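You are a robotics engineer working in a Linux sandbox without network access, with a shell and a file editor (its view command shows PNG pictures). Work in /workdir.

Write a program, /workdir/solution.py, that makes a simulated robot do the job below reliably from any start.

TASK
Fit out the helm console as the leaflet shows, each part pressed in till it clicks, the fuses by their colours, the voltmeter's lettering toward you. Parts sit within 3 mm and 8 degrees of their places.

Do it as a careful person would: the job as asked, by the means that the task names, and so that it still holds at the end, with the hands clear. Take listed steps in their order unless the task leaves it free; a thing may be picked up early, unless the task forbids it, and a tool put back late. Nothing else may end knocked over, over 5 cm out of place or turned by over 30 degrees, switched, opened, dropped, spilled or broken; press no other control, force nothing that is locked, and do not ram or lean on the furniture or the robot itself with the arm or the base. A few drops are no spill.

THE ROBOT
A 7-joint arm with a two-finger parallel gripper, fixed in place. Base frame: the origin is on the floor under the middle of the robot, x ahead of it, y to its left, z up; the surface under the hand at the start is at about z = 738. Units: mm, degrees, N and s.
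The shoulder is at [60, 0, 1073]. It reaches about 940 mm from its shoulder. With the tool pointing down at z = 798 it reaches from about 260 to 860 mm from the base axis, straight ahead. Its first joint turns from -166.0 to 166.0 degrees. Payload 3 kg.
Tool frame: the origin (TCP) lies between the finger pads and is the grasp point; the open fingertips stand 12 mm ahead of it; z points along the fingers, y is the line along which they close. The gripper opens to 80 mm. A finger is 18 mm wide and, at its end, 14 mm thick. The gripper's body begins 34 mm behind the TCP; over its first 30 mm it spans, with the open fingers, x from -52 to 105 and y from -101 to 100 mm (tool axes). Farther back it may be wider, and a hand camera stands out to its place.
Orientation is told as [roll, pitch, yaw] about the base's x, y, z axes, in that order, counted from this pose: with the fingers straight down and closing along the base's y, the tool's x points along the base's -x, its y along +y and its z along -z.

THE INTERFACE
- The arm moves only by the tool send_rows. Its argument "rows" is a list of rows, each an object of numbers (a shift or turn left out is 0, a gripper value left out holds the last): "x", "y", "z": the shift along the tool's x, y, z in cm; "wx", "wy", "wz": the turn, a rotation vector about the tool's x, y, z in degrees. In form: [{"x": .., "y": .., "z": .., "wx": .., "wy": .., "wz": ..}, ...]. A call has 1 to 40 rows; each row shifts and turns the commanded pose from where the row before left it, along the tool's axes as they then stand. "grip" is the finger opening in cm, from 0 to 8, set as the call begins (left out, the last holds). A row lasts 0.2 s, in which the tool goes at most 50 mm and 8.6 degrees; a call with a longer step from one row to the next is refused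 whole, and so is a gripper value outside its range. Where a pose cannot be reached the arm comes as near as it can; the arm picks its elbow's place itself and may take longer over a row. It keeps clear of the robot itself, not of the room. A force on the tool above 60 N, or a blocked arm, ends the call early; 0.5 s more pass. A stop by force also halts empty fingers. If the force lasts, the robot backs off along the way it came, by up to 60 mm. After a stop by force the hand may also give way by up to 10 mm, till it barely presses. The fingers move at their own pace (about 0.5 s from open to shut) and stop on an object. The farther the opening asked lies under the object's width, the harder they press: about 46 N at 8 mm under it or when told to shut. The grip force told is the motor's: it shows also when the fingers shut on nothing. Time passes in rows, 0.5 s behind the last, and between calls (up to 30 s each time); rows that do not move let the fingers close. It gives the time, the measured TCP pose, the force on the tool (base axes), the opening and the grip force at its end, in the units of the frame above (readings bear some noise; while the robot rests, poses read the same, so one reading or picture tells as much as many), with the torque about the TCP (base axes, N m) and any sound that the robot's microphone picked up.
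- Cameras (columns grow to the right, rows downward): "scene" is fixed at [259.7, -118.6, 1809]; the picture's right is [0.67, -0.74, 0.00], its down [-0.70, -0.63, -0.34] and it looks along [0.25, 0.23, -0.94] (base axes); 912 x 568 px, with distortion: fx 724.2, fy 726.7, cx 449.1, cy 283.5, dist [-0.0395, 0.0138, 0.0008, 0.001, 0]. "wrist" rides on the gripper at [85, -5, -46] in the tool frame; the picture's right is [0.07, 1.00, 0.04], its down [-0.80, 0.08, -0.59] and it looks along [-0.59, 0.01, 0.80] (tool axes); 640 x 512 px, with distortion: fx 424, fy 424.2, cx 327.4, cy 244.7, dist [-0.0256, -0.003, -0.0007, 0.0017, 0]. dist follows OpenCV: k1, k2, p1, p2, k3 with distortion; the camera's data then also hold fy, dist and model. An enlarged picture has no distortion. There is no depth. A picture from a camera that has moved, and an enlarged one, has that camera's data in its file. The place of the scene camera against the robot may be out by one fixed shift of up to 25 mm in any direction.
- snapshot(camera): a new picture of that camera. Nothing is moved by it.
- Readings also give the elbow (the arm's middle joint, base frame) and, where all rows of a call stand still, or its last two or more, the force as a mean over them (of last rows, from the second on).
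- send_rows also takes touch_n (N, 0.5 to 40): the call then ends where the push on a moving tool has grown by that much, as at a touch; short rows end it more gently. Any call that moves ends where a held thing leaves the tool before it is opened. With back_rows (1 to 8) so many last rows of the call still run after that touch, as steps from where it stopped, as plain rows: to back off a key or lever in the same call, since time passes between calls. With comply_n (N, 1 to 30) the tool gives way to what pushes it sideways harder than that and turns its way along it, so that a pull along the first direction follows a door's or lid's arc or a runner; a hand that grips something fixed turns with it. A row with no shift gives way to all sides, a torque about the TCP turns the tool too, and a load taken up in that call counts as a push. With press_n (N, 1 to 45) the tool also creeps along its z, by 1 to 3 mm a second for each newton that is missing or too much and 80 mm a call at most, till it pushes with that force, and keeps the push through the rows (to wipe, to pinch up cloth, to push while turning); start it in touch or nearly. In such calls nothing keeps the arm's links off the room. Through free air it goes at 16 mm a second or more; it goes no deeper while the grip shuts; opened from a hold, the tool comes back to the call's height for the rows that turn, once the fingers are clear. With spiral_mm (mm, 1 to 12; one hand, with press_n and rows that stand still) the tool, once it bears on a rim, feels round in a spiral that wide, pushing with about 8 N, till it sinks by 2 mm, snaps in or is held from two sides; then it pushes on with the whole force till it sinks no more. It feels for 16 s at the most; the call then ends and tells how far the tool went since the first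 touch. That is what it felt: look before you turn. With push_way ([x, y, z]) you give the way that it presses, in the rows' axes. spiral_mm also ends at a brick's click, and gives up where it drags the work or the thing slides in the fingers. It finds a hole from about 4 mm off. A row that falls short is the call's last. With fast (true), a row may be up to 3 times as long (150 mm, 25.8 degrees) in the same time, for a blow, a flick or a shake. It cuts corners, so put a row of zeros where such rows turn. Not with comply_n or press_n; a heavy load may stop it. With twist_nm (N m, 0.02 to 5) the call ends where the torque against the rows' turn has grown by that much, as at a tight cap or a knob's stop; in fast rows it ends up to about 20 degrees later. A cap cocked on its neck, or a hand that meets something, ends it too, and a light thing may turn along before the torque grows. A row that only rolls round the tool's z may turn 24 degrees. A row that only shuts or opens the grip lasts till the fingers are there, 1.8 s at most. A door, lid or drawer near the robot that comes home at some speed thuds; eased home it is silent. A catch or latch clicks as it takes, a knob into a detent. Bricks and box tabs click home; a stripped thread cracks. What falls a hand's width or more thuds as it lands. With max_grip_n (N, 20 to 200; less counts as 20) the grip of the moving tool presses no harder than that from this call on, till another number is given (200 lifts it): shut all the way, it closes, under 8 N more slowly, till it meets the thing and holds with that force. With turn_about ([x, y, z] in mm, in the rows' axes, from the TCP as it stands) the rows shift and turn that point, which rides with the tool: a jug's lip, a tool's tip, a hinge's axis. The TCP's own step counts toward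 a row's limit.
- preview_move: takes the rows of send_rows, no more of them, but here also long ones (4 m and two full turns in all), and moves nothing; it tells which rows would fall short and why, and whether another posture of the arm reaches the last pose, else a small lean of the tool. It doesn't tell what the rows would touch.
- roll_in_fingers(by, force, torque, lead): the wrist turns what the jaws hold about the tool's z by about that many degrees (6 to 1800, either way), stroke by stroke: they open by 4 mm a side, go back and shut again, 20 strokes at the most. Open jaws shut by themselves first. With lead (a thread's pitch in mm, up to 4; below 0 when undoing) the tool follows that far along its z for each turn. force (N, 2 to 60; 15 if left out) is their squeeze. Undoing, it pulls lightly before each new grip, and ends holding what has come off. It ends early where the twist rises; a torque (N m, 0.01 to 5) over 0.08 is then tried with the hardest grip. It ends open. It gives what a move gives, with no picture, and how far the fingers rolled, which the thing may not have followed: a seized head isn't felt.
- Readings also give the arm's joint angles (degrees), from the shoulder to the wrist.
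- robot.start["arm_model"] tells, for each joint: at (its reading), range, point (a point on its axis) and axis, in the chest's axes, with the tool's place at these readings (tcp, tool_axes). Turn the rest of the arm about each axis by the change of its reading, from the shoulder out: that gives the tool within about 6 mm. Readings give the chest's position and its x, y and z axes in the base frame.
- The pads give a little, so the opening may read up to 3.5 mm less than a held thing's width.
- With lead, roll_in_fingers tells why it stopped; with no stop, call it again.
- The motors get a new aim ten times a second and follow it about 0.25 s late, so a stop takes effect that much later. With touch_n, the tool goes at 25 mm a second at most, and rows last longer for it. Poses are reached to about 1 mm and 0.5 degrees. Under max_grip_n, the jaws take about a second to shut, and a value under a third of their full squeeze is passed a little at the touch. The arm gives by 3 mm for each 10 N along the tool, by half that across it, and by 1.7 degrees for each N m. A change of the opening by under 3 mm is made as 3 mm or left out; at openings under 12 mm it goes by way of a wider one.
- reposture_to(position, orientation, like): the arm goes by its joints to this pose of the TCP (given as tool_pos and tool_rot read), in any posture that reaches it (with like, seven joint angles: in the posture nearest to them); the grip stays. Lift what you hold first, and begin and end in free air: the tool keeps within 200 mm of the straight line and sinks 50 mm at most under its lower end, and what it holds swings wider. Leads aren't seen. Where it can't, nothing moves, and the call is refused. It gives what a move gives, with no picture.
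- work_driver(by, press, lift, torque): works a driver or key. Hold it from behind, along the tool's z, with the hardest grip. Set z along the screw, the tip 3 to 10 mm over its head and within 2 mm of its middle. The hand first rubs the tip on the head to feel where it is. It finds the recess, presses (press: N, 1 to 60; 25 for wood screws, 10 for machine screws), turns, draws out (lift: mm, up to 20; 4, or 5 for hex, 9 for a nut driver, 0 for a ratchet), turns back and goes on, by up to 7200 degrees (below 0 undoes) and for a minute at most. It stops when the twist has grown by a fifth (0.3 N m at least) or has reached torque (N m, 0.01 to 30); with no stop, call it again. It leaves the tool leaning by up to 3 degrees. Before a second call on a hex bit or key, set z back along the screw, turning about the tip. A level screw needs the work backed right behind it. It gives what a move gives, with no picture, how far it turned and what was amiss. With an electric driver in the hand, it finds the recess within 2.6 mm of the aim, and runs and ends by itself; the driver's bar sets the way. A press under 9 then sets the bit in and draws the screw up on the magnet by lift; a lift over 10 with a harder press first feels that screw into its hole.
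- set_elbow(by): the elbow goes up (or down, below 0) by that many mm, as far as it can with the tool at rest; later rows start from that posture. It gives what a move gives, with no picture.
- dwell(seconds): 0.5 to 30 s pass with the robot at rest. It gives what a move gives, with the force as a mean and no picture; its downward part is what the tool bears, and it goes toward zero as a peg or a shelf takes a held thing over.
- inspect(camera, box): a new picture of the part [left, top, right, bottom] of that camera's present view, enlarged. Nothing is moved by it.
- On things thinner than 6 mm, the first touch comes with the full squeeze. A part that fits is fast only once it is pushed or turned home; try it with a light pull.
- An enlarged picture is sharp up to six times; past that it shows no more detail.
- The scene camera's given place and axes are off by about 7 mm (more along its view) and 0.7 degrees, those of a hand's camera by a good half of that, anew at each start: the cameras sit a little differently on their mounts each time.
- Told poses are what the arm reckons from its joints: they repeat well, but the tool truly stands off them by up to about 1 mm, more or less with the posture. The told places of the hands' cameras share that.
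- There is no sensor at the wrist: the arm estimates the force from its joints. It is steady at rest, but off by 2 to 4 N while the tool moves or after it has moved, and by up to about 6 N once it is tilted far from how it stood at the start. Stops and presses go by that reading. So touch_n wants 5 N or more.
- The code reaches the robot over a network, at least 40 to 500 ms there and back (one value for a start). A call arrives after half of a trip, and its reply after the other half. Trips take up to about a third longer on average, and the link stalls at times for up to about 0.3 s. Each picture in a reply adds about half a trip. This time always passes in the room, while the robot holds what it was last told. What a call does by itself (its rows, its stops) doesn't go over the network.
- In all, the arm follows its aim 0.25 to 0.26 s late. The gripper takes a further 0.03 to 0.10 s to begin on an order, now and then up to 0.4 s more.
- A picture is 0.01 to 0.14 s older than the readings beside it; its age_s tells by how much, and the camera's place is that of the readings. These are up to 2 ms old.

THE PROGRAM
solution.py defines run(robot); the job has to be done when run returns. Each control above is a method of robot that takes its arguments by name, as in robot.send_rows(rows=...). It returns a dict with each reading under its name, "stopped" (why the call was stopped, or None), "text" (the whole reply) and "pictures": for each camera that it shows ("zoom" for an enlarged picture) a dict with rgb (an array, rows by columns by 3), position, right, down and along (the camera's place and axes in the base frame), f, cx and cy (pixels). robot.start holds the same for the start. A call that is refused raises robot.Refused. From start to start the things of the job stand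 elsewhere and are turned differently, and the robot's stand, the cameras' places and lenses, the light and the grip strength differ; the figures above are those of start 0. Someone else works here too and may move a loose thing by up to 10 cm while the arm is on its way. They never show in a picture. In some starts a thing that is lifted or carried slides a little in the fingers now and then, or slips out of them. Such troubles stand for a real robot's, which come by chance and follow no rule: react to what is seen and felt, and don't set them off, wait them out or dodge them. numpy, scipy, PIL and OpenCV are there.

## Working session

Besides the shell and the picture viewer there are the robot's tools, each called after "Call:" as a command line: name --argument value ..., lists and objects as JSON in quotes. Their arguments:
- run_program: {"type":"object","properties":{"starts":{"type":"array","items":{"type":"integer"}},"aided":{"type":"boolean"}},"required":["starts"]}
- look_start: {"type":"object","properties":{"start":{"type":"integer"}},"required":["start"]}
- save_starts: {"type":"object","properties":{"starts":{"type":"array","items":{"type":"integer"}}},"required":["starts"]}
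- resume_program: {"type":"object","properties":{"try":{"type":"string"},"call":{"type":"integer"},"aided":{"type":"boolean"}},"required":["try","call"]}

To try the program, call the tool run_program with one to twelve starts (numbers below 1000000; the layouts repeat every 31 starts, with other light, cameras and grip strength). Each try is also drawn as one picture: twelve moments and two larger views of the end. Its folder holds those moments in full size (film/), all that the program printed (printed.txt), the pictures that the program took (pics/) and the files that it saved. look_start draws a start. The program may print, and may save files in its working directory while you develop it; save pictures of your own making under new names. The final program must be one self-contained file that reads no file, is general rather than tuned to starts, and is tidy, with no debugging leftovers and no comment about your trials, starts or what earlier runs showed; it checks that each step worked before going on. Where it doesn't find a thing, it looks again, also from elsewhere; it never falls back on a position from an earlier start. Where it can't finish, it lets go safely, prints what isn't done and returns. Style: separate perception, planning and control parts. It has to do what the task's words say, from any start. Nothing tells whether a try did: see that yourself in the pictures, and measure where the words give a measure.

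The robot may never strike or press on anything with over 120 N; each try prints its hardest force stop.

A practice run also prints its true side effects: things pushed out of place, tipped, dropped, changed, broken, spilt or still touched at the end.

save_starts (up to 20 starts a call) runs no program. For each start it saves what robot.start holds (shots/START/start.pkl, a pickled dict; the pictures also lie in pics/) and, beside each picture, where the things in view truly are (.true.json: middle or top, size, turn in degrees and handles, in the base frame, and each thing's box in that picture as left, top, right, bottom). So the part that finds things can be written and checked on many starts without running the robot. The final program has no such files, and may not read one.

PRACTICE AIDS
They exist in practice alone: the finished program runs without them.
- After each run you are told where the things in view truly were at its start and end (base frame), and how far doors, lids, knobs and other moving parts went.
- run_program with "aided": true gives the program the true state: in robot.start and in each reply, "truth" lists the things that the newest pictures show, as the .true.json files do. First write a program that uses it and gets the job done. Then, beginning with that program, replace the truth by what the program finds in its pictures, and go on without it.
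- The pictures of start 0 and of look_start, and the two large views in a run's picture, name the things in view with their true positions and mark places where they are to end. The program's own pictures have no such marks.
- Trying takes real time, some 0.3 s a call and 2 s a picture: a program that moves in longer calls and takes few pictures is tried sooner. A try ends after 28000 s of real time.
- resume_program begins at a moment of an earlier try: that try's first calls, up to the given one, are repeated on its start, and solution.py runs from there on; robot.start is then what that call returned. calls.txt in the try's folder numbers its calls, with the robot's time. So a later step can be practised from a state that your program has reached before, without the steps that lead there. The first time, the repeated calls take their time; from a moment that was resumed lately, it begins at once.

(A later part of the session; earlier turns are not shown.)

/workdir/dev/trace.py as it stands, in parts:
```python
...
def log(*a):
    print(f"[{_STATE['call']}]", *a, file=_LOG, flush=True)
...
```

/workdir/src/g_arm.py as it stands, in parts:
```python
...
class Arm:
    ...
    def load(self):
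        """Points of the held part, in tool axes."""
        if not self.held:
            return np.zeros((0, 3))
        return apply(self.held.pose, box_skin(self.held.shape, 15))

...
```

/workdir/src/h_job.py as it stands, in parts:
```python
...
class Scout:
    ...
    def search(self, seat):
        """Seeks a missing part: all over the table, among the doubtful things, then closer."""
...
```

```bash
cd /workdir; grep -n "relay\|snap\|SEAT\|SETBACK" runs/037_start188/log.txt | cut -c1-190 | sed -n 1,70p
```

```text
40:[49] ADD black relay [-167.2 -180.5  -27.7] 1.85 [ 1.  0. -0.]
42:[51] ADD black relay [-235.6  -23.4  -27.7] 1.87 [ 1. -0.  0.]
140:[137]     send  [460.2 488.5 818.3] F [ 2.   0.8 31.3] gap 18.9  {'heard': 'snap'}
163:[155] SEAT green fuse True
240:[221]     send  [440.1 504.3 818.2] F [ 3.1  4.1 31.6] gap 18.9  {'heard': 'snap'}
264:[240] SEAT red fuse True
305:[276]     send  [420.7 519.7 818. ] F [-3.5 -1.6  2.5] gap 18.9 stopped in row 4: the force on the tool passed its limit at 60 N (the readings are from after the stop) {'heard': 'snap'}
337:[303] SEAT yellow fuse True
398:[356]     send  [400.7 535.4 818.1] F [ 0.  -0.8 -0.6] gap 18.9  {'heard': 'snap'}
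425:[377] SEAT blue fuse True
509:[450]     send  [380.4 551.1 818.1] F [ 2.  4. 39.] gap 19.2  {'heard': 'snap'}
539:[475] SEAT red fuse True
549:[483] SETBACK the fingers met something
569:[499] SETBACK the arm stopped on its way: the held thing left the tool; the commanded pose is now the measured one
600:[525]     send  [412.4 526.5 817.1] F [ 1.6 -0.3 10.7] gap 36.9  {'heard': 'snap'}
606:[529] SEAT clear cover True
607:[529] PLAN black relay [-167.2 -180.5  -27.7] up [ 1.  0. -0.] (False, 'w', 29, 'lean', 0, 0, 'cost', array([0. , 0.2, 0. , 5.4]), 'proud', 0.0) 2.7 s
608:[529] PLAN black relay [-235.6  -23.4  -27.7] up [ 1. -0.  0.] (False, 'w', 29, 'lean', 0, 0, 'cost', array([0. , 0. , 0.1, 5.7]), 'proud', 0.0) 2.9 s
612:[533] CONFIRM relay True [ 0.8 -0.9 -0.   0.   0.  -0.1]
616:[537] CONFIRM relay True [-0.2 -0.2  0.   0.   0.   0.1]
631:[549] ADD black relay [-204.  -180.   -27.5] 1.5 [1. 0. 0.]
632:[549] PLAN black relay [-235.6  -23.4  -27.7] up [ 1. -0.  0.] (False, 'w', 29, 'lean', 0, 0, 'cost', array([0. , 0. , 0.1, 5.7]), 'proud', 0.0) 2.9 s
633:[549] PLAN black relay [-204.  -180.   -27.5] up [1. 0. 0.] (True, 'w', 29, 'lean', 28, 62, 'cost', array([0.8, 0.1, 2.6, 3.5]), 'proud', 0.0) 1.4 s
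637:[553] CONFIRM relay True [ 0.4  0.2 -0.   0.  -0.   0.1]
641:[557] CONFIRM relay True [-0.2 -0.2 -0.   0.  -0.  -0.2]
653:[566] HOME [503.8 454.7 820.1] black relay lean 62 proud 0.0 entry 11.2
657:[569] TAP relay [503.8 454.7 820.1] below rim 9.1
664:[576]     send  [503.6 454.7 821.3] F [1.1 3.6 7.7] gap 29.4  {'heard': 'snap'}
670:[580] SEAT black relay True
671:[580] PLAN black relay [-235.6  -23.4  -27.7] up [ 1. -0.  0.] (False, 'w', 29, 'lean', 0, 0, 'cost', array([0. , 0. , 0. , 5.5]), 'proud', 0.0) 1.6 s
676:[585] CONFIRM relay True [ 0.6 -1.   0.  -0.   0.  -0. ]
680:[589] CONFIRM relay True [ 0.2 -0.1  0.   0.   0.  -0.2]
695:[601] ADD black relay [-204.  -180.   -27.5] 1.5 [1. 0. 0.]
696:[601] PLAN black relay [-204.  -180.   -27.5] up [1. 0. 0.] (True, 'w', 29, 'lean', 28, 62, 'cost', array([0.8, 0.1, 2.6, 3.5]), 'proud', 0.0) 1.2 s
700:[605] CONFIRM relay True [ 0.7  0.4 -0.   0.  -0.  -0.3]
704:[609] CONFIRM relay True [-0.1  0.5  0.  -0.  -0.  -1.5]
715:[617] HOME [546.9 421.2 820.2] black relay lean 62 proud 0.0 entry 11.2
719:[620] TAP relay [546.9 421.2 820.2] below rim 5.2
724:[625]     send  [547.3 420.7 820.8] F [0.4 2.4 9.8] gap 29.4  {'heard': 'snap'}
730:[629] SEAT black relay True
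759:[653]     send  [402.5 449.  822.5] F [ 2.3 -0.8 36.1] gap 9.6  {'heard': 'snap'}
765:[657] SEAT red switch grip True
799:[686]     send  [340.8 504.  804.4] F [ 4.3  3.5 38.3] gap 31.6  {'heard': 'snap'}
805:[690] SEAT black voltmeter True
832:[712]     send  [463.1 406.8 816.3] F [ 3.8 -0.4 22.3] gap 21.1  {'heard': 'snap'}
838:[716] SEAT red boot True
868:[741]     send  [506.3 373.4 816.2] F [-1.7  1.8 22.6] gap 21.4  {'heard': 'snap'}
874:[745] SEAT black boot True
930:[788]     send  [289.  464.5 808.2] F [ 4.3  2.9 17.3] gap 41.9  {'heard': 'snap'}
936:[792] SEAT black rocker True
991:[836]     send  [327.5 434.1 809. ] F [ 5.2  1.5 16.2] gap 41.2  {'heard': 'snap'}
997:[840] SEAT black rocker True
1075:[905]     send  [367.6 402.8 807.1] F [ 3.   0.2 18.5] gap 21.1  {'heard': 'snap'}
1081:[909] SEAT black rocker True
1133:[952]     send  [406.6 371.8 811.3] F [ 1.1 -1.3 15.1] gap 40.9  {'heard': 'snap'}
1139:[956] SEAT red rocker True
1164:[976]     send  [458.3 331.2 807.2] F [0.2 1.3 7.4] gap 31.9  {'heard': 'snap'}
1170:[980] SEAT black outlet True
```

```bash
cd /workdir; sed -n 653,670p runs/037_start188/log.txt | cut -c1-170; sed -n 715,730p runs/037_start188/log.txt | cut -c1-170; python3 - <<'EOF'
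import pickle
f=open('/workdir/runs/037_start188/truth.pk','rb')
last=None
while True:
    try: c,t=pickle.load(f)
    except EOFError: break
    r=[(x['centre'],x.get('tilt')) for x in t if 'relay' in x['name'] and x['centre'][2]>800 and x['centre'][2]<830]
    if r!=last and c>560 and c<700: print(c,r)
    last=r
print([x for x in t if 'relay' in x['name']])
EOF
grep -n "passed its limit" runs/037_*/log.txt | cut -c1-150
```

```text
[566] HOME [503.8 454.7 820.1] black relay lean 62 proud 0.0 entry 11.2
[567]     send {'touch_n': 9} [503.3 454.8 839.7] F [-3.5 -0.6  0.3] gap 29.4  
[568]     send {'touch_n': 7} [503.7 454.8 822.1] F [-1.8  1.2 -4.1] gap 29.4 stopped in row 14: touch 
[569]     send  [503.7 454.8 822.1] F [-2.1  0.1 -5.9] gap 29.4  
[569] TAP relay [503.8 454.7 820.1] below rim 9.1
[570]     send  [503.7 454.8 822.1] F [-0.2  1.  -6.3] gap 29.4  
[571]     send  [503.7 454.8 822.1] F [-0.7  0.3 -4. ] gap 29.4  
[572]     send  [503.7 454.8 822.1] F [-0.5  0.8 -0.2] gap 29.4  
[573]     send  [503.7 454.7 822.1] F [-0.8  2.   1.9] gap 29.4  
[574]     send  [503.7 454.7 822.1] F [-1.2  1.6  4.2] gap 29.4  
[575]     send  [503.7 454.7 822. ] F [-2.1  1.1  6.7] gap 29.4  
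[576]     send  [503.6 454.7 821.3] F [1.1 3.6 7.7] gap 29.4  {'heard': 'snap'}
[577]     send  [503.6 454.8 821.3] F [-0.1  1.7 -6.9] gap 29.4  
[578]     send {'grip': 3.52} [503.7 454.8 821.4] F [-2.   1.   0.2] gap 35.3  
[579]     send  [530.  434.  878.7] F [-1.8 -0.8  0.1] gap 35.3  
[580]     send {'grip': 0.0} [530.5 433.8 878.6] F [-1.8 -0.2 -0.7] gap 0.0  
[580] END insert None
[580] SEAT black relay True
[617] HOME [546.9 421.2 820.2] black relay lean 62 proud 0.0 entry 11.2
[618]     send {'touch_n': 9} [547.  421.2 839.9] F [-2.8 -2.1 -0.2] gap 29.4  
[619]     send {'touch_n': 7} [547.1 421.  826.1] F [-1.3  1.   1.7] gap 29.4 stopped in row 12: touch 
[620]     send  [547.1 421.  826.1] F [-1.6  0.7  1.4] gap 29.4  
[620] TAP relay [546.9 421.2 820.2] below rim 5.2
[621]     send  [547.  420.9 826. ] F [-0.8  1.   5.7] gap 29.4  
[622]     send  [546.9 420.8 825.5] F [-1.5  1.1  8.8] gap 29.4  
[623]     send  [546.8 420.7 824.5] F [-0.6  3.   9.8] gap 29.4  
[624]     send  [546.8 420.7 824. ] F [-1.4  3.  11.2] gap 29.4  
[625]     send  [547.3 420.7 820.8] F [0.4 2.4 9.8] gap 29.4  {'heard': 'snap'}
[626]     send  [547.3 420.8 820.7] F [-1.4  0.   1. ] gap 29.4  
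[627]     send {'grip': 3.52} [547.3 420.8 820.7] F [-1.2 -0.1  0.6] gap 35.3  
[628]     send  [574.  400.3 876.1] F [-0.1 -0.2  0. ] gap 35.3  
[629]     send {'grip': 0.0} [573.9 400.5 876.2] F [-0.1  0.   0.3] gap 0.0  
[629] END insert None
[629] SEAT black relay True
561 [([159.0, 420.0, 826.0], 90)]
562 []
568 [([503.0, 455.0, 813.0], 0)]
576 [([503.0, 455.0, 812.0], 0)]
593 [([503.0, 455.0, 812.0], 0), ([216.0, 567.0, 828.0], 90)]
594 [([503.0, 455.0, 812.0], 0), ([144.0, 426.0, 828.0], 90)]
597 [([503.0, 455.0, 812.0], 0)]
613 [([503.0, 455.0, 812.0], 0), ([160.0, 421.0, 826.0], 90)]
614 [([503.0, 455.0, 812.0], 0)]
619 [([503.0, 455.0, 812.0], 0), ([546.0, 421.0, 816.0], 0)]
622 [([503.0, 455.0, 812.0], 0), ([546.0, 421.0, 815.0], 0)]
624 [([503.0, 455.0, 812.0], 0), ([546.0, 421.0, 814.0], 0)]
625 [([503.0, 455.0, 812.0], 0), ([546.0, 421.0, 811.0], 0)]
[{'name': 'cube relay', 'centre': [503.0, 455.0, 812.0], 'size': [29.0, 29.0, 37.0], 'yaw': -38.0, 'tilt': 0, 'foot_top_z': [793.0, 830.0]}, {'name': 'cube relay', 'centre': [546.0, 421.0, 811.0], 'size': [29.0, 29.0, 37.0], 'yaw': -38.0, 'tilt': 0, 'foot_top_z': [792.0, 830.0]}]
runs/037_start188/log.txt:259:[237]     send  [433.5 511.4 828.3] F [-0.8  0.9  2.4] gap 0.0 stopped in row 7: the force on the tool passed its limit 
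runs/037_start188/log.txt:305:[276]     send  [420.7 519.7 818. ] F [-3.5 -1.6  2.5] gap 18.9 stopped in row 4: the force on the tool passed its limit
runs/037_start188/log.txt:434:[385]     send {'touch_n': 6} [523.1 289.4 766.2] F [ 1.7 -1.1  0.2] gap 9.9 stopped in row 11: the force on the tool pa
runs/037_start198/log.txt:505:[442]     send  [367.2 497.4 816. ] F [-4.2 -1.2  8.2] gap 10.2 stopped in row 6: the force on the tool passed its limit
```

```bash
cd /workdir; python3 - <<'EOF'
import re,glob,collections
import numpy as np
d=collections.defaultdict(list)
for f in glob.glob('runs/03[17]_*/log.txt'):
    home=None
    for l in open(f):
        m=re.search(r'HOME \[(.*?)\] (.*?) lean (\d+) proud ([\d.]+)',l)
        if m: home=(float(m[1].split()[2]),' '.join(m[2].split()[1:]),float(m[4]))
        if 'press' in l and 'HOME' in l: home=None
        if "'snap'" in l and home:
            z=float(re.search(r' \[\s*(\S+)\s+(\S+)\s+([\d.]+)\s*\] F',l)[3])
            d[home[1]].append(round(z-home[0],1)); home=None
for k,v in d.items(): print(k,len(v),np.percentile(v,[0,10,50,90,100]).round(1))
EOF
cat src/d_things.py
```

```text
fuse 39 [-0.2  0.1  0.7  1.2  1.7]
cover 16 [1.1 1.2 1.2 1.7 2. ]
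relay 32 [-2.4 -0.9  0.4  1.2  1.4]
switch grip 16 [-0.4 -0.3  0.   0.4  0.5]
voltmeter 15 [-0.6 -0.1  0.1  0.6  1.1]
boot 30 [-0.5  2.   3.2  3.6  3.7]
rocker 61 [-1.5 -0.4  0.3  0.7  0.8]
outlet 16 [-1.  -0.4  0.1  0.4  1.1]
from c_vision import *  # BUILD-DROP


# ======================================================================================
# Perception: the table and what lies on it
# ======================================================================================

def tint_and_light(rgb):
    logs = np.log(rgb + 8.0)
    return logs - logs.mean(-1, keepdims=True), logs.mean(-1)


def grown(mask, *radii):
    """A mask grown (or shrunk, below 0) by each radius in turn."""
    mask = mask.astype(np.uint8)
    for radius in radii:
        size = 2 * int(round(abs(radius))) + 1
        kernel = cv2.getStructuringElement(cv2.MORPH_ELLIPSE, (size, size))
        mask = (cv2.dilate if radius > 0 else cv2.erode)(mask, kernel)
    return mask > 0


class Palette:
    """Tells colours apart, given how the grey panel and the table look in this light."""

    HUES = {'red': (2, -0.6, -1.4), 'yellow': (1.2, 0.8, -2), 'green': (-1.4, 1.9, -0.5),
            'blue': (-1, 0, 1)}

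    def __init__(self, view, console, shape):
        plan = Plan(view, console, (-230, -170), (230, 170), 2)
        tint, light = tint_and_light(plan.rgb)
        covered = plan.outline(shape, console)
        panel = plan.seen & covered & (light > np.median(light[plan.seen & covered]))
        self.grey = np.median(tint[panel], axis=0)
        self.table = np.median(tint[plan.seen & ~covered], axis=0) - self.grey

    def _split(self, rgb):
        """Tint, its part along the table's tint, the size of its other part, and light."""
        tint, light = tint_and_light(rgb)
        tint = tint - self.grey
        along = tint @ unit(self.table)
        return tint, along, np.linalg.norm(tint - along[..., None] * unit(self.table), axis=-1), light

    def bare(self, plan):
        """The cells of a plan that show the table, in light or in shade."""
        tint, along, across, light = self._split(cv2.GaussianBlur(plan.rgb, (0, 0), 0.5 / plan.step))
        usual = np.linalg.norm(self.table)
        bare = plan.seen & (along > 0.55 * usual) & (along < usual + 0.22) & (across < 0.13)
        looks = np.dstack([tint, light])
        window = (int(70 / plan.step),) * 2
        for _ in range(2):
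            sure = grown(bare, -2 / plan.step)
            if not sure.any():
                return sure
            around = ((cv2.blur(looks * sure[..., None], window) + 0.02 * np.median(looks[sure], 0))
                      / (cv2.blur(1.0 * sure, window) + 0.02)[..., None])
            allowed = 0.025 + 0.25 * np.linalg.norm(around[..., :3], axis=2)
            bare = (plan.seen & (np.linalg.norm(tint - around[..., :3], axis=2) < allowed)
                    & (light > around[..., 3] - 0.65) & (light < around[..., 3] + 0.4))
        return bare

    def strength(self, rgb):
        """How far pixels are from every blend of grey and the table's tint."""
        _, along, across, _ = self._split(rgb)
        beyond = np.maximum(-along, along - np.linalg.norm(self.table))
        return np.hypot(across, np.maximum(beyond, 0)) * (rgb.max(-1) > 55)

    def is_coloured(self, rgb, share):
        return len(rgb) > 0 and np.mean(self.strength(rgb) > 0.2) > share

    def colour(self, rgb):
        """The name of the strongest colour among some pixels."""
        strength = self.strength(rgb)
        hue = np.median(self._split(rgb[strength >= np.quantile(strength, 0.75)])[0], axis=0)
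        return max(self.HUES, key=lambda name: unit(self.HUES[name]) @ hue)

    def paint(self, view, thing):
        """Which of its possible colours a part has, or None if the picture does not tell."""
        kind = thing.kind
        if len(kind.colours) == 1:
            return kind.colours[0]
        head = kind.shape.solids[kind.holds[0][1]]
        core = np.array(list(itertools.product(np.linspace(0.2, 0.8, 5), repeat=3)))
        points = apply(thing.pose, head.min(0) + core * np.ptp(head, axis=0))
        points = points[view.shows(points)]
        if len(points) < len(core) / 2:
            return None
        rgb = view.sample(view.project(points)[None])[0]
        if 'black' not in kind.colours:
            return self.colour(rgb) if self.is_coloured(rgb, 0.25) else None
        if np.mean(self._split(rgb)[0] @ (1, -1.5, 0.5) > 0.33) > 0.2:     # glare turns red to pink
            return 'red'
        return 'black' if unit(view.eye - thing.middle) @ thing.pose[:3, 2] > -0.2 else None


class Room:
    """The table's edges, the walls behind them and the leaflet, measured about the console."""

    WALL_GAP = 15

    def __init__(self, views, table, palette):
        plans = [Plan(view, table, (-800, -420), (700, 560), 2) for view in views]
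        bare = grown(np.any([palette.bare(plan) for plan in plans], axis=0), -4, 4)
        xs, ys = plans[0].places[0, :, 0], plans[0].places[:, 0, 1]
        self.table = table
        self.low = -np.array([self._edge(-xs[::-1], bare.mean(0)[::-1], 580),
                              self._edge(-ys[::-1], bare.mean(1)[::-1])])
        self.high = np.array([self._edge(xs, bare.mean(0)),
                              self._edge(ys, bare[:, np.abs(xs) > 280].mean(1))])
        walls = [block(400, 3000, -500, 1200, (self.high[0] + self.WALL_GAP + 200, 0)),
                 block(3000, 400, -500, 1200, (0, self.high[1] + 200)),
                 block(400, 3000, -500, 200, (self.low[0] - 200, 0))]
        leaflet, (width, height) = self._find_leaflet(views), LEAFLET_SIZE
        self.boxes = [box_around(wall, table) for wall in walls] + [
            box_around(block(width, 300, 0, height, (0, 149)), leaflet @ LEAFLET_LEAN, 3)]
        stand = [apply(LEAFLET_LEAN, block(width + 10, 8, -3, height + 4)),
                 rectangle(width + 10, 1, 0, (0, 0.6 * height))]
        self.blockers = [(Shape([np.vstack(stand)]), leaflet)]

    @staticmethod
    def _edge(places, share, beyond=180):
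        """The place where the share of bare table drops most."""
        drop = -ndimage.gaussian_filter1d(share, 2, order=1)
        return places[np.where(places > beyond, drop, -1).argmax()]

    def _find_leaflet(self, views):
        view = max(views, key=lambda v: v.pose[:3, 2] @ self.table[:3, 1])
        fits = [fit_pose(view, LEAFLET, self.table @ shift(x, y, 0), (30, 30, 0, 0, 0, 10),
                         (20, 14, 10, 7, 5, 3, 2))
                for x in range(-200, 201, 25) for y in range(140, int(self.high[1]) - 130, 30)]
        return max(fits, key=lambda fit: fit[1])[0]

    def holds(self, points, margin):
        """Which points are over the table, at least margin from its edges."""
        places = apply(inverse(self.table), points)[..., :2]
        return np.all((places > self.low + margin) & (places < self.high - margin), axis=-1)


def blobs(plan, palette):
    """Masks of the things that stand out from the table; mere shade has no sharp edge."""
    cell = 1 / plan.step
    other = grown(plan.seen & ~palette.bare(plan), 1.5 * cell, -1.5 * cell)
    labels, count = ndimage.label(grown(ndimage.binary_fill_holes(other), -cell, cell))
    logs = np.log(plan.rgb + 8)
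    jump = cv2.morphologyEx(logs, cv2.MORPH_GRADIENT, np.ones((2 * round(cell) + 1,) * 2)).max(2)
    sharp = (jump > 0.17) & grown(plan.seen, -3 * cell)
    areas = np.bincount(labels.ravel(), minlength=count + 1) * plan.step ** 2
    edges = np.bincount(labels[sharp], minlength=count + 1) * plan.step ** 2
    return [labels == k for k in range(1, count + 1) if areas[k] > 60 and edges[k] > 25]


def pieces(mask):
    """A blob cut at its narrowest neck."""
    depth = ndimage.distance_transform_edt(mask)
    for level in np.linspace(0.1, 0.8, 15) * depth.max():
        cores = ndimage.label(depth > level)[0]
        thick = np.unique(cores[depth > 1.15 * level + 2])
        if len(thick) > 1:
            nearest = ndimage.distance_transform_edt(~np.isin(cores, thick), return_indices=True)[1]
            return [mask & (cores[tuple(nearest)] == core) for core in thick]
    return []


SURE = 1.5      # a thing with this score needs no second look


@dataclass(eq=False)
class Thing:
    """Something on the table or on the console; kind is None if it is not of the kit."""
    kind: Kind
    shape: Shape
    pose: np.ndarray
    colour: str = None
    score: float = 0.0      # how well its shape fitted, up to 2
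    holder: 'Thing' = None
    sight: float = 0.0      # how good the picture was in which it was examined

    @property
    def middle(self):
        return apply(self.pose, self.shape.middle)

    @property
    def points(self):
        return apply(self.pose, self.shape.points)

    def is_like(self, other):
        """Whether both are the same part of the kit, lying alike in the same place."""
        return (self.kind and self.kind.holds and (self.kind, self.colour) == (other.kind, other.colour)
                and KDTree(other.points).query(self.points)[0].max() < 3)


def overlap(a, b):
    return np.count_nonzero(a & b) / max(np.count_nonzero(a | b), 1)


def centroid(mask):
    moments = cv2.moments(mask.view(np.uint8))
    return np.array([moments['m10'], moments['m01']]) / max(moments['m00'], 1)


def likely_poses(plan, mask, kind):
    """The resting poses in which a kind of part would best cover a blob: (overlap, pose)."""
    middle, area = centroid(mask), np.count_nonzero(mask)
    found = []
    for rest in kind.rests:
        period = 360 if abs(rest[2, 2]) < 0.99 else 360 // (kind.spins or 360)
        place, tried = plan.low + middle * plan.step, []
        for yaw in range(0, period, 5 if kind.shape.radius > 50 else 12):
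            for _ in range(3 if not tried else 2):
                pose = plan.frame @ shift(place, 0) @ turn(Z, yaw) @ rest
                covered = plan.outline(kind.shape, pose) & plan.seen
                place = place + (middle - centroid(covered)) * plan.step * covered.any()
            tried.append((overlap(covered, mask), pose))
            if not 0.45 < np.count_nonzero(covered) / area < 3:
                break
        found += [now for before, now, after
                  in zip(tried[-1:] + tried, tried, tried[1:] + tried[:1])
                  if now[0] >= max(before[0], after[0]) - 0.01]
    return sorted(found, key=lambda f: -f[0])


ON_TABLE = np.array([6, 6, 0.05, 0.05, 0.05, 15])       # how far a thing's pose may be off
IN_HAND = np.array([0.4, 0.5, 0.4, 0.4, 1, 0.4])


def fit_on_table(view, shape, pose):
    """Refines the place and the turn of a thing that rests on the table."""
    if shape.radius < 50:
        return fit_pose(view, shape, pose, ON_TABLE, (3, 2, 1.2, 0.7), count=180)
    pose = fit_pose(view, shape, pose, ON_TABLE, (7, 5, 3))[0]
    fits = [fit_pose(view, shape, pose @ shift(slide, 0, 0), ON_TABLE, (4, 2, 1.2, 0.7))
            for slide in (0, -6, 6, -12, 12, -18, 18)]      # long sides tell nothing of the ends
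    return max(fits, key=lambda fit: fit[1])


def fit_in_hand(view, shape, pose, tool, downs):
    """Refines the pose of a held part; gives it with its agreement.

    The part may have turned between the pads, or slid along one of the downs (in tool axes).
    """
    def fit(slide=(0, 0, 0), spin=0.0, aside=(0, 0)):
        guess = tool @ shift(slide) @ turn(Y, spin) @ inverse(tool) @ pose
        found, agreement = fit_pose(view, shape, shift(view.pose[:3, :2] @ aside) @ guess, IN_HAND,
                                    (1.5, 1, 0.7, 0.5, 0.5), tool[:3, :3], 500, tool[:3, 3])
        change = np.linalg.norm(slide) + abs(spin)
        drift = apart(tool, found @ inverse(guess) @ tool)[0]
        return agreement - 0.1 * drift ** 2 - 0.16 * (change > 0) - 0.004 * change, found, agreement

    fits = [fit(aside=aside) for aside in itertools.product((0, -0.8, 0.8), repeat=2)]
    fits += [fit(spin=spin) for spin in (-14, -7, 7, 14)]
    fits += [fit(slide * unit(down * (1, 0, 1))) for down in downs for slide in range(2, 13, 2)]
    return max(fits, key=lambda found: found[0])[1:]


def squeezed(held, gap):
    """The shape of a soft part between the fingers."""
    width = np.ptp(held.points[:, 1])
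    squash = inverse(held.pose) @ np.diag([1, min(1, (gap + 0.7) / width), 1, 1]) @ held.pose
    return Shape([apply(squash, solid) for solid in held.shape.solids])


def identify(plan, mask, palette, kinds):
    """The part of the kit that best explains a blob, or None."""
    coloured, hue = palette.is_coloured(plan.rgb[mask], 0.12), palette.colour(plan.rgb[mask])
    guesses = []
    for kind in kinds:
        plain = any(colour not in palette.HUES for colour in kind.colours)
        suits = hue in kind.colours if coloured else plain
        if plain or hue in kind.colours:
            doubt = 0.25 * (not suits) - 0.1 * ('clear' in kind.colours)
            guesses += [(cover - doubt, doubt, kind, pose)
                        for cover, pose in likely_poses(plan, mask, kind)[:24]]
    best, least = None, max([0.75] + [guess[0] for guess in guesses]) - 0.25
    for promise, doubt, kind, pose in sorted(guesses, key=lambda guess: -guess[0]):
        if promise > least + (0.15 if best and best.score > 1.6 else 0):
            pose, agreement = fit_on_table(plan.view, kind.shape, pose)
            outline = plan.outline(kind.shape, pose)
            hidden = 1 - overlap(outline, outline & plan.seen)
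            doubt += 0.6 * hidden + (0.3 if 'clear' in kind.colours else 0.1) * (pose[2, 2] < -0.9)
            score = agreement + overlap(outline & plan.seen, mask) - doubt
            if score > (best.score if best else 1.25):
                colour = 'black' if 'black' in kind.colours else hue
                best = Thing(kind, kind.shape, pose, colour, score)
    if best:
        best.colour = palette.paint(plan.view, best) or best.colour
    return best


def unknown(plan, mask):
    """A box that stands for a blob which is not of the kit."""
    at, size, yaw = cv2.minAreaRect(plan.places[mask].astype(np.float32))
    return Thing(None, Shape([block(*np.add(size, 1), 0, min(max(size), 45))]),
                 plan.frame @ shift(at, 0) @ turn(Z, yaw))


def fuses_in_card(view, card, palette, kind, scale):
    """The fuses that stand in the slots of their card."""
    for slot in CARD_SLOTS:
        pose = (shift(card.middle) @ turn(Z, heading(card.pose[:3, 0]))
                @ shift(np.array(slot) * scale - card.shape.middle))
        plan = Plan(view, pose, (-25, -25), (25, 25), 0.5)
        rgb = plan.rgb[plan.outline(Shape(kind.shape.solids[:2]), pose) & plan.seen]
        if palette.is_coloured(rgb, 0.25):
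            yield Thing(kind, kind.shape, pose, palette.colour(rgb), SURE, card)


class Bench:
    """What is known of the console, the room and the things on the table."""

    def __init__(self, console, scale, views):
        self.console, self.scale, self.shape = console, scale, CONSOLE.scaled(scale)
        self.feet = FEET.scaled(scale)
        self.kinds = {kind.name: kind.scaled(scale) for kind in KINDS}
        self.table = console @ shift(0, 0, -PANEL[2] * scale)
        self.palette = Palette(views[0], console, self.shape)
        self.room = Room(views, self.table, self.palette)
        self.loose, self.first_view = [], views[0]
        self.sought = None      # the seat whose part is being searched for
        marks = apply(console, scale * np.mean(COLOUR_MARKS, axis=1))
        seen = np.array([view.shows(marks) for view in views])
        rgb = np.vstack([view.sample(view.project(marks)[None]) for view in views])
        colours = [self.palette.colour(rgb[seen[:, k], k]) for k in range(len(marks))]
        self.steps = leaflet_steps(self.kinds, scale, colours)

    @property
    def table_z(self):
        return self.table[2, 3]

    @property
    def seats(self):
        return [seat for step in self.steps for seat in step]

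    @property
    def fitted(self):
        return [seat.part for seat in self.seats if seat.part]

    def fixtures(self):
        """Shape and pose of all that stands fixed on the table."""
        return ([(self.shape, self.console), (self.feet, self.console)] + self.room.blockers
                + [(thing.shape, thing.pose) for thing in self.fitted])

    def blockers(self, without=None):
        """Shape and pose of the fixtures and of the loose things whose shapes are known."""
        return self.fixtures() + [(thing.shape, thing.pose) for thing in self.loose
                                  if thing.kind and thing is not without]

    def table_plan(self, view, middle, radius, step):
        """A plan of the open table about a point."""
        view.blockers += self.fixtures()
        plan = Plan(view, shift(middle[:2], self.table_z), (-radius,) * 2, (radius,) * 2, step)
        plan.seen = grown(plan.seen & self.room.holds(plan.to_space(plan.places), 3), -1.5 / step)
        return plan

    def update(self, view, enlarge):
        """Forgets the things that a picture shows to be gone, and adds those that are new.

        enlarge(point, radius) gives an enlarged picture from the same place.
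        """
        reach = 1.15 * (view.eye[2] - self.table_z)
        ahead = (view.on_level(view.centre, self.table_z) - view.eye) * (1, 1, 0)
        middle = view.eye + unit(ahead) * min(np.linalg.norm(ahead), reach / 2)
        plan = self.table_plan(view, middle, min(260, reach), 1)
        plan.seen &= np.linalg.norm((plan.to_space(plan.places) - view.eye)[..., :2], axis=2) < reach
        plan.seen[[0, -1]] = plan.seen[:, [0, -1]] = False
        masks = blobs(plan, self.palette)
        taken = np.any(masks + [~plan.seen], axis=0)
        known = np.zeros_like(taken)
        for thing in list(self.loose):
            outline = plan.outline(thing.shape, thing.pose)
            if not outline.any():
                continue
            inside = not (outline[[0, -1]].any() or outline[:, [0, -1]].any())
            opaque = thing.kind and thing.colour != 'clear'
            doubtful = inside and taken[outline].mean() < (0.7 if opaque else 0.15)
            if doubtful and not (thing.kind and self.confirm(thing, enlarge)):
                self.loose.remove(thing)
            elif thing.score >= SURE or thing.sight > 0.87 * self._sight(plan, outline):
                known |= outline
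        for mask in masks:
            if np.count_nonzero(grown(mask & ~grown(known, 4), -2, 2)) > max(50, 0.2 * mask.sum()):
                self._examine(plan, mask, enlarge)

    def confirm(self, thing, enlarge):
        """Looks closely at a known thing and corrects its pose and colour; false if it is gone."""
        view = enlarge(thing.middle, thing.shape.radius + 6)
        view.blockers += self.blockers(without=thing)
        if EdgeMatch(view, thing.shape, thing.pose, 1, 100).share_shown < 0.35:
            return True
        pose, agreement = fit_on_table(view, thing.shape, thing.pose)
        if agreement > 0.5:
            thing.pose = pose
            thing.colour = self.palette.paint(view, thing) or thing.colour
        return agreement > 0.5

    @staticmethod
    def _sight(plan, mask):
        """How well a blob is seen: the nearer, the steeper and the less hidden, the better."""
        point = plan.to_space(plan.places[mask].mean(0))
        rim = grown(np.pad(mask, 5), 5) & ~np.pad(mask, 5)
        openness = max(0, np.pad(plan.seen, 5)[rim].mean() - 0.5) * 2
        return plan.view.pixels_per_mm(point) * unit(plan.view.eye - point)[2] ** 2 * openness

    def _examine(self, plan, mask, enlarge):
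        places, sight = plan.places[mask].astype(np.float32), self._sight(plan, mask)
        middle, radius = cv2.minEnclosingCircle(places)
        middle, found = plan.to_space(np.array(middle)), []
        if sight and radius < 110:
            view = enlarge(middle, radius + 14)
            found = self.recognise(view, middle, radius + 14)
            if found and view.shows(found[0].points).mean() < 0.9:
                found[0].score, sight = min(found[0].score, SURE - 0.05), 0.6 * sight
        for thing in found or [unknown(plan, mask)]:
            thing.sight = sight
            self.add(thing)

    def recognise(self, view, middle, radius):
        """The things of the kit that an enlarged picture shows at a point."""
        plan = self.table_plan(view, middle, radius, max(0.5, radius / 90))
        inner = np.linalg.norm(plan.places, axis=2) < radius - 14
        mask = max(blobs(plan, self.palette), key=lambda m: np.sum(m & inner), default=None)
        if mask is None:
            return []
        if not (thing := identify(plan, mask, self.palette, self.kinds.values())):
            return self._tell_apart(plan, mask) if self.sought else []
        if thing.kind.name == 'fuse card' and abs(thing.pose[2, 2]) > 0.9:
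            return [thing, *fuses_in_card(view, thing, self.palette, self.kinds['fuse'], self.scale)]
        return [thing]

    def _tell_apart(self, plan, mask):
        """The things that touch each other in a blob, if the part that is sought is among them."""
        things = [identify(plan, piece, self.palette, self.kinds.values()) or unknown(plan, piece)
                  for piece in pieces(mask)]
        return things if any(self.sought.takes(t) and t.score >= SURE for t in things) else []

    def stray(self, view, seat):
        """A seat's part that has fallen onto the console, as a box round what has changed there
        since the first view; or None."""
        view.blockers += [(thing.shape, thing.pose) for thing in self.fitted]
        height, half = np.ptp(seat.kind.shape.points, axis=0).min(), self.shape.high[:2] - 4
        before, now = (Plan(v, self.console @ shift(0, 0, height / 2), -half, half, 1)
                       for v in (self.first_view, view))
        change = np.log(now.rgb + 8) - np.log(before.rgb + 8)
        change = np.abs(change - np.median(change, axis=(0, 1))).max(2)
        new = grown(before.seen & now.seen, -3) & (change > (0.15 if seat.colour == 'clear' else 0.45))
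        new = grown(new, -1, 1)
        labels = ndimage.label(grown(new, 12))[0][new]
        places = now.places[new][labels == np.bincount(labels, minlength=1).argmax()]
        if len(places) < 50:
            return None
        at, size, yaw = cv2.minAreaRect(places.astype(np.float32))
        return Thing(seat.kind, Shape([block(*np.add(size, 1), 0, height)]),
                     self.console @ shift(at, 0) @ turn(Z, yaw), seat.colour)

    def add(self, thing):
        """Enters a thing in place of what was thought to be there."""
        def clashes(a, b):
            place = apply(inverse(a.pose), (*b.middle[:2], a.middle[2]))
            return np.all((place > a.shape.low - 2) & (place < a.shape.high + 2))

        rivals = [other for other in self.loose if other is not thing.holder
                  and (clashes(thing, other) or clashes(other, thing))]
        if len(rivals) == 1 and thing.is_like(rivals[0]):
            rivals[0].score, rivals[0].sight = max(thing.score, rivals[0].score), thing.sight
        elif thing.kind or not any(other.kind for other in rivals):
            self.loose = [other for other in self.loose if other not in rivals] + [thing]

    def parts_for(self, seat):
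        """The loose parts that suit a seat; doubtful ones only if there is no other."""
        parts = [thing for thing in self.loose if seat.takes(thing)]
        return [thing for thing in parts if thing.score >= SURE] or parts

    def is_short_of(self, seat):
        """Whether fewer parts like this seat's are known than are still needed."""
        needed = sum(seat.takes(other) and not other.part for other in self.seats)
        return sum(map(seat.takes, self.loose)) < needed
```

```bash
cd /workdir; cat src/e_planning.py
```

```text
from d_things import *  # BUILD-DROP


# ======================================================================================
# Planning: the robot's body, what is in its way, and its postures
# ======================================================================================

TOOL_DOWN = pose_of(np.diag([-1.0, 1.0, -1.0]))
FINGERTIP, FULL_GAP = 12.0, 80.0
PAD = np.array([(-9, -6), (9, -6), (9, FINGERTIP), (-9, FINGERTIP)])     # its corners' x and z


def skin(front, back, spacing):
    """Points on the front and the sides of a body between two rectangles."""
    sizes = [np.linalg.norm(d) for d in (back[1] - back[0], back[3] - back[0], back[0] - front[0])]
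    u, v, w = np.meshgrid(*(np.linspace(0, 1, int(s / spacing) + 2) for s in sizes))
    outer = (u % 1 == 0) | (v % 1 == 0) | (w == 0)
    u, v, w = u[outer, None], v[outer, None], w[outer, None]
    ends = [r[0] + u * (r[1] - r[0]) + v * (r[3] - r[0]) for r in (front, back)]
    return ends[0] + w * (ends[1] - ends[0])


def box_skin(shape, spacing):
    """Points on the box around a shape."""
    size = shape.high - shape.low
    return skin(*(rectangle(*size[:2], end[2]) for end in (shape.low, shape.high)), spacing)


def finger_ends(gap):
    return [(rectangle(18, 14, FINGERTIP, (0, side * (gap / 2 + 7))),
             rectangle(21, 26, -34, (0, side * (gap / 2 + 13)))) for side in (-1, 1)]


@functools.lru_cache(maxsize=None)
def finger_points(gap):
    return np.vstack([skin(*ends, 5) for ends in finger_ends(gap)])


def finger_shape(gap):
    """The fingers as they hide things from the hand's camera."""
    fingers = [np.vstack(ends) for ends in finger_ends(gap)]
    return Shape([f + 1.2 * np.sign(f - f.mean(0)) for f in fingers])


HAND_POINTS = np.vstack([
    skin(rectangle(39, 196, -34), rectangle(63, 206, -92), 11),
    skin(rectangle(21, 36, -44.5, (-41.5, 0)), rectangle(21, 36, -81, (-41.5, 0)), 9),
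    apply(shift(84.3, 0, -55.3) @ turn(Y, -34),
          skin(rectangle(25, 25, 0), rectangle(25, 25, -25), 7))])


class Obstacles:
    """Boxes above a table."""

    def __init__(self, table_z, boxes):
        self.table_z = table_z
        self.backs = np.array([inverse(pose) for pose, _ in boxes]).reshape(-1, 4, 4)
        self.halves = np.array([half for _, half in boxes]).reshape(-1, 3)

    def _distances(self, points, which):
        backs = self.backs[which]
        local = points @ backs[:, :3, :3].transpose(0, 2, 1) + backs[:, None, :3, 3]
        beyond = np.abs(local) - self.halves[which, None]
        return np.linalg.norm(np.maximum(beyond, 0), axis=2) + np.minimum(beyond.max(2), 0)

    def gap(self, points, radii=0.0, cap=30.0):
        """The least distance of points or balls from the boxes, up to cap."""
        middle = points.mean(0, keepdims=True)
        span = np.max(np.linalg.norm(points - middle, axis=1) + radii)
        near = self._distances(middle, slice(None))[:, 0] < span + cap
        return (self._distances(points, near) - radii).min(initial=cap)

    def hand_gap(self, tool, opening, graze=0.0):
        """The hand's distance from the boxes; only the fingers may touch the table.

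        graze: how much nearer the fingers may come than the rest of the hand.
        """
        body, fingers = apply(tool, HAND_POINTS), apply(tool, finger_points(round(opening)))
        if min(body[:, 2].min() - 1, fingers[:, 2].min() + 0.5) < self.table_z:
            return -1.0
        return min(self.gap(fingers) + graze, self.gap(body))

    def swept_gap(self, tool, opening, offset, least):
        """The hand's least distance on a straight shift; it stops at the first one under least."""
        gap = np.inf
        for share in np.linspace(0, 1, int(np.linalg.norm(offset) / 15) + 2):
            gap = min(gap, self.hand_gap(shift(share * offset) @ tool, opening))
            if gap < least:
                break
        return gap

    @classmethod
    def of(cls, bench, without=None):
        """All that stands on the bench and around it."""
        fixed = [(bench.shape, bench.console), (bench.feet, bench.console)]
        things = [(t.shape, t.pose) for t in bench.loose + bench.fitted if t is not without]
        return cls(bench.table_z, bench.room.boxes + [
            box_around(solid, pose) for shape, pose in fixed + things for solid in shape.solids])


class ArmModel:
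    """The arm's kinematics and springiness, and balls that cover its links."""

    JOINT_GIVE = np.array([0.45] * 4 + [1.7] * 3) * 1e-6      # radians per N mm
    TOOL_GIVE = np.array([0.17, 0.17, 0.32])                  # mm per N

    def __init__(self, start):
        model = start['arm_model']
        chest = pose_of(np.array(start['chest axes']).T, start['chest position'])
        self.zero = np.array(model['at'])
        self.low, self.high = np.array(model['range']).T
        self.points = apply(chest, model['point'])
        self.axes = unit(model['axis']) @ chest[:3, :3].T
        self.tool = reading_pose(start)
        self.shoulder = self.points[0]
        self.crosses = np.cross(np.eye(3), self.axes[:, None])
        (_, shoulder, upper, elbow, wrist, _, flange), axes = self.points, self.axes
        balls = [(2, shoulder + k * (upper - shoulder), 70) for k in (0.6, 1.0)]
        balls += [(2, elbow + k * axes[3], 68) for k in (-55, 55)]
        balls += [(3, wrist - k * axes[4], 64) for k in (384, 310, 235)]
        balls += [(4, wrist - back * axes[4] + out * axes[5], radius) for back, out, radius
                  in ((190, 45, 55), (130, 80, 42), (65, 85, 44), (0, 75, 57), (0, 0, 57))]
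        balls += [(5, flange - k * axes[6], 53) for k in (75, 110, 145)]
        balls += [(6, apply(self.tool, at), radius) for at, radius
                  in (((0, 0, -135), 47), ((-43, -43, -122), 28), ((0, 85, -110), 22))]
        self.links, self.centres, self.radii = (np.array(column) for column in zip(*balls))
        self.barred = []        # postures to which no way was found

    def is_barred(self, joints):
        return any(np.abs(joints - other).max() < 6 for other in self.barred)

    def frames(self, joints):
        """The links' motions since the start, for rows of joint angles: (rows, 7, 4, 4)."""
        a = np.radians(np.atleast_2d(joints) - self.zero)[..., None, None]
        frames = np.tile(np.eye(4), a.shape)
        frames[..., :3, :3] += (np.sin(a) * self.crosses
                                + (1 - np.cos(a)) * (self.crosses @ self.crosses))
        frames[..., :3, 3] = self.points - (frames[..., :3, :3] @ self.points[..., None])[..., 0]
        for k in range(1, 7):
            frames[:, k] = frames[:, k - 1] @ frames[:, k]
        return frames

    def tool_poses(self, joints):
        return self.frames(joints)[:, 6] @ self.tool

    def balls(self, joints):
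        frames = self.frames(joints)[:, self.links]
        return (frames[..., :3, :3] @ self.centres[..., None])[..., 0] + frames[..., :3, 3]

    def effects(self, frames):
        """The tool's shift and turn for a radian of each joint: (rows, 7, 6)."""
        axes = (frames[..., :3, :3] @ self.axes[..., None])[..., 0]
        points = (frames[..., :3, :3] @ self.points[..., None])[..., 0] + frames[..., :3, 3]
        return np.dstack([np.cross(axes, (frames[:, 6:] @ self.tool)[..., :3, 3] - points), axes])

    def give(self, joints, way):
        """How the tool shifts and turns for each newton that pushes it along a way."""
        frames = self.frames(joints)
        effects, axes = self.effects(frames)[0], (frames[0, 6] @ self.tool)[:3, :3]
        six = (effects[:, :3] @ way * self.JOINT_GIVE) @ effects
        return np.hstack([six[:3] + axes @ (way @ axes * self.TOOL_GIVE), np.degrees(six[3:])])

    def solve(self, tool, seeds):
        """Joint angles near each seed that give a tool pose; only valid rows are returned."""
        joints = np.array(seeds, float, ndmin=2)
        ease = np.array([1, 1, 0.05, 1, 1, 1, 4])
        for _ in range(30):
            frames = self.frames(joints)
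            now = frames[:, 6] @ self.tool
            spin = Rotation.from_matrix(tool[:3, :3] @ now[:, :3, :3].transpose(0, 2, 1))
            error = np.hstack([(tool[:3, 3] - now[:, :3, 3]) / 300, spin.as_rotvec()])
            reached = np.linalg.norm(error, axis=1) < 1e-3
            if reached.all():
                break
            effect = self.effects(frames) / (300, 300, 300, 1, 1, 1)
            eased = effect * ease[:, None]
            step = np.degrees(eased @ np.linalg.solve(
                effect.transpose(0, 2, 1) @ eased + 1e-3 * np.eye(6), error[..., None]))[..., 0]
            joints += step / np.maximum(1, np.abs(step[:, :6]).max(1, keepdims=True) / 20)
            joints[:, 3] = np.maximum(joints[:, 3], 33)         # short of the stretched elbow
        joints = (joints - self.low + 10) % 360 + self.low - 10
        return joints[reached & np.all((joints > self.low + 4) & (joints < self.high - 4), axis=1)]

    def strain(self, joints):
        """How awkward postures are: near their limits, stretched or twisted."""
        joints = np.atleast_2d(joints)
        room = np.minimum(joints - self.low, self.high - joints)
        return (np.sum(np.maximum(0, 1 - room / 18) ** 2, axis=1) * 3
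                + np.maximum(0, (60 - joints[:, 3]) / 18) ** 2
                + (joints[:, 2] / 50) ** 2 + (joints[:, 4] / 110) ** 4)

    def postures(self, tool):
        """The elbow-up postures for a tool pose, easiest first."""
        bearing = heading(apply(tool, (0, 0, -200)) - self.shoulder)
        joints = self.solve(tool, [(bearing - 0.8 * swivel, 30, swivel, 105, roll, 45, -45)
                                   for swivel in (0, -25, 25, -50, 50) for roll in (-40, 40)])
        joints = joints[(joints[:, 1] > -35) & (np.abs(joints[:, 2]) < 70)
                        & (np.abs(joints[:, 4]) < 140)]
        return joints[np.argsort(self.strain(joints))]


def reading_pose(reading):
    spin = Rotation.from_euler('xyz', reading['tool_rot'], degrees=True).as_matrix()
    return pose_of(spin, reading['tool_pos']) @ TOOL_DOWN


class Motion:
    """Finds postures and routes that keep the arm off the obstacles."""

    ARM_MARGIN = 10

    def __init__(self, model, obstacles):
        self.model, self.obstacles = model, obstacles

    def arm_is_clear(self, joints):
        centres, radii = self.model.balls(joints)[0], self.model.radii
        forearm = self.model.links > 3
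        from_column = np.linalg.norm((centres - self.model.shoulder)[:, :2], axis=1) - radii
        return (self.obstacles.gap(centres, radii) > self.ARM_MARGIN
                and np.min(centres[:, 2] - radii) > self.obstacles.table_z + self.ARM_MARGIN
                and from_column[forearm].min() > 130 and not self.model.is_barred(joints))

    def follow(self, joints, tool):
        """The posture that a short straight move to a tool pose leads to, or None."""
        found = self.model.solve(tool, joints)
        if len(found) and np.abs(found[0] - joints).max() < 50 and self.arm_is_clear(found[0]):
            return found[0]
        return None

    def posture(self, tool, offset=(0, 0, 0)):
        """A clear posture at an offset from a tool pose, from which the arm can go on to it.

        Gives the posture and its strain, or None.
        """
        for joints in self.model.postures(tool):
            if self.arm_is_clear(joints):
                above = self.follow(joints, shift(offset) @ tool)
                if above is not None:
                    return above, self.model.strain([joints, above]).max()
        return None

    def clearance(self, joints, opening, load):
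        """How far the arm, the hand and its load are from everything."""
        hand = np.vstack([HAND_POINTS[::3], finger_points(round(opening))[::5], load])
        points = apply(self.model.tool_poses(joints)[0], hand)
        return min(self.obstacles.gap(points), points[:, 2].min() - self.obstacles.table_z,
                   self.obstacles.gap(self.model.balls(joints)[0], self.model.radii) + 8)

    def leg_is_clear(self, start, end, opening, load):
        needed = min(16, self.clearance(start, opening, load) - 0.5,
                     max(self.clearance(end, opening, load) - 0.5, 1))
        steps = np.linspace(start, end, int(np.abs(end - start).max() / 2.5) + 3)
        return all(self.clearance(joints, opening, load) >= needed for joints in steps[1:])

    def _raised(self, joints):
        """Postures with the tool lifted straight up, or up and towards the robot."""
        tool = self.model.tool_poses(joints)[0]
        inward = unit((self.model.shoulder - tool[:3, 3]) * (1, 1, 0))
        for way in (Z, Z + 0.7 * inward):
            found = joints
            for height in (45, 90, 150, 240):
                found = self.follow(found, shift(height * way) @ tool)
                if found is None:
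                    break
                yield found

    def _hubs(self, start, goal):
        """Postures with the tool pointing down near the robot, where it has room to turn."""
        foot = shift(self.model.shoulder[:2], self.obstacles.table_z)
        for reach, height in ((450, 150), (400, 330)):
            for hub in self.model.postures(foot @ shift(reach, 0, height) @ TOOL_DOWN)[:1]:
                for first, last in itertools.product(np.linspace(start, goal, 3), repeat=2):
                    yield np.hstack([first[0], hub[1:6], last[6]])

    def route(self, start, goal, opening, load):
        """Postures to pass through on the way to the goal, or None; load is in tool axes."""
        if self.leg_is_clear(start, goal, opening, load):
            return [goal]
        vias = [via for via in (*self._raised(start), *self._raised(goal), *self._hubs(start, goal))
                if self.clearance(via, opening, load) > 8]
        stops = np.array([start, goal, *vias])
        lengths = np.linalg.norm((stops[:, None] - stops) * (1, 1, 1, 1, 0.5, 0.5, 0.3), axis=2) + 15
        is_clear = functools.cache(lambda a, b: self.leg_is_clear(stops[a], stops[b], opening, load))
        while (onward := dijkstra(lengths, indices=1, return_predecessors=True)[1])[0] >= 0:
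            path = [0]
            while path[-1] != 1 and is_clear(path[-1], onward[path[-1]]):
                path.append(onward[path[-1]])
            if path[-1] == 1:
                return list(stops[path[1:]])
            lengths[onward[path[-1]], path[-1]] = np.inf
        return None

    def viewpoints(self, camera, target, distance, lean=Z, spin=0.0):
        """Postures from which the hand's camera faces a target, best first.

        The camera is wanted in the direction lean from the target, and turned by spin from the
        arm's own plane.
        """
        bearing = heading(target - self.model.shoulder)
        options = []
        for tilt, side, yaw in itertools.product((0, 10, 20, 30, 42), (0, -50, 50), (0, -35, 35)):
            way = apply(turn(apply(turn(Z, bearing + side), Y), -tilt), unit(lean))
            right = unit(np.cross(way, apply(turn(Z, bearing + spin + yaw), X)))
            eye = pose_of(np.column_stack([right, np.cross(right, way), -way]),
                          target + distance * way)
            if tilt or not side:
                options.append((tilt + abs(side) / 12 + abs(yaw) / 4, eye @ inverse(camera)))
        for _, tool in sorted(options, key=lambda option: option[0]):
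            found = self.obstacles.hand_gap(tool, FULL_GAP) > 20 and self.posture(tool)
            if found and found[1] < 2:
                yield found[0]
```

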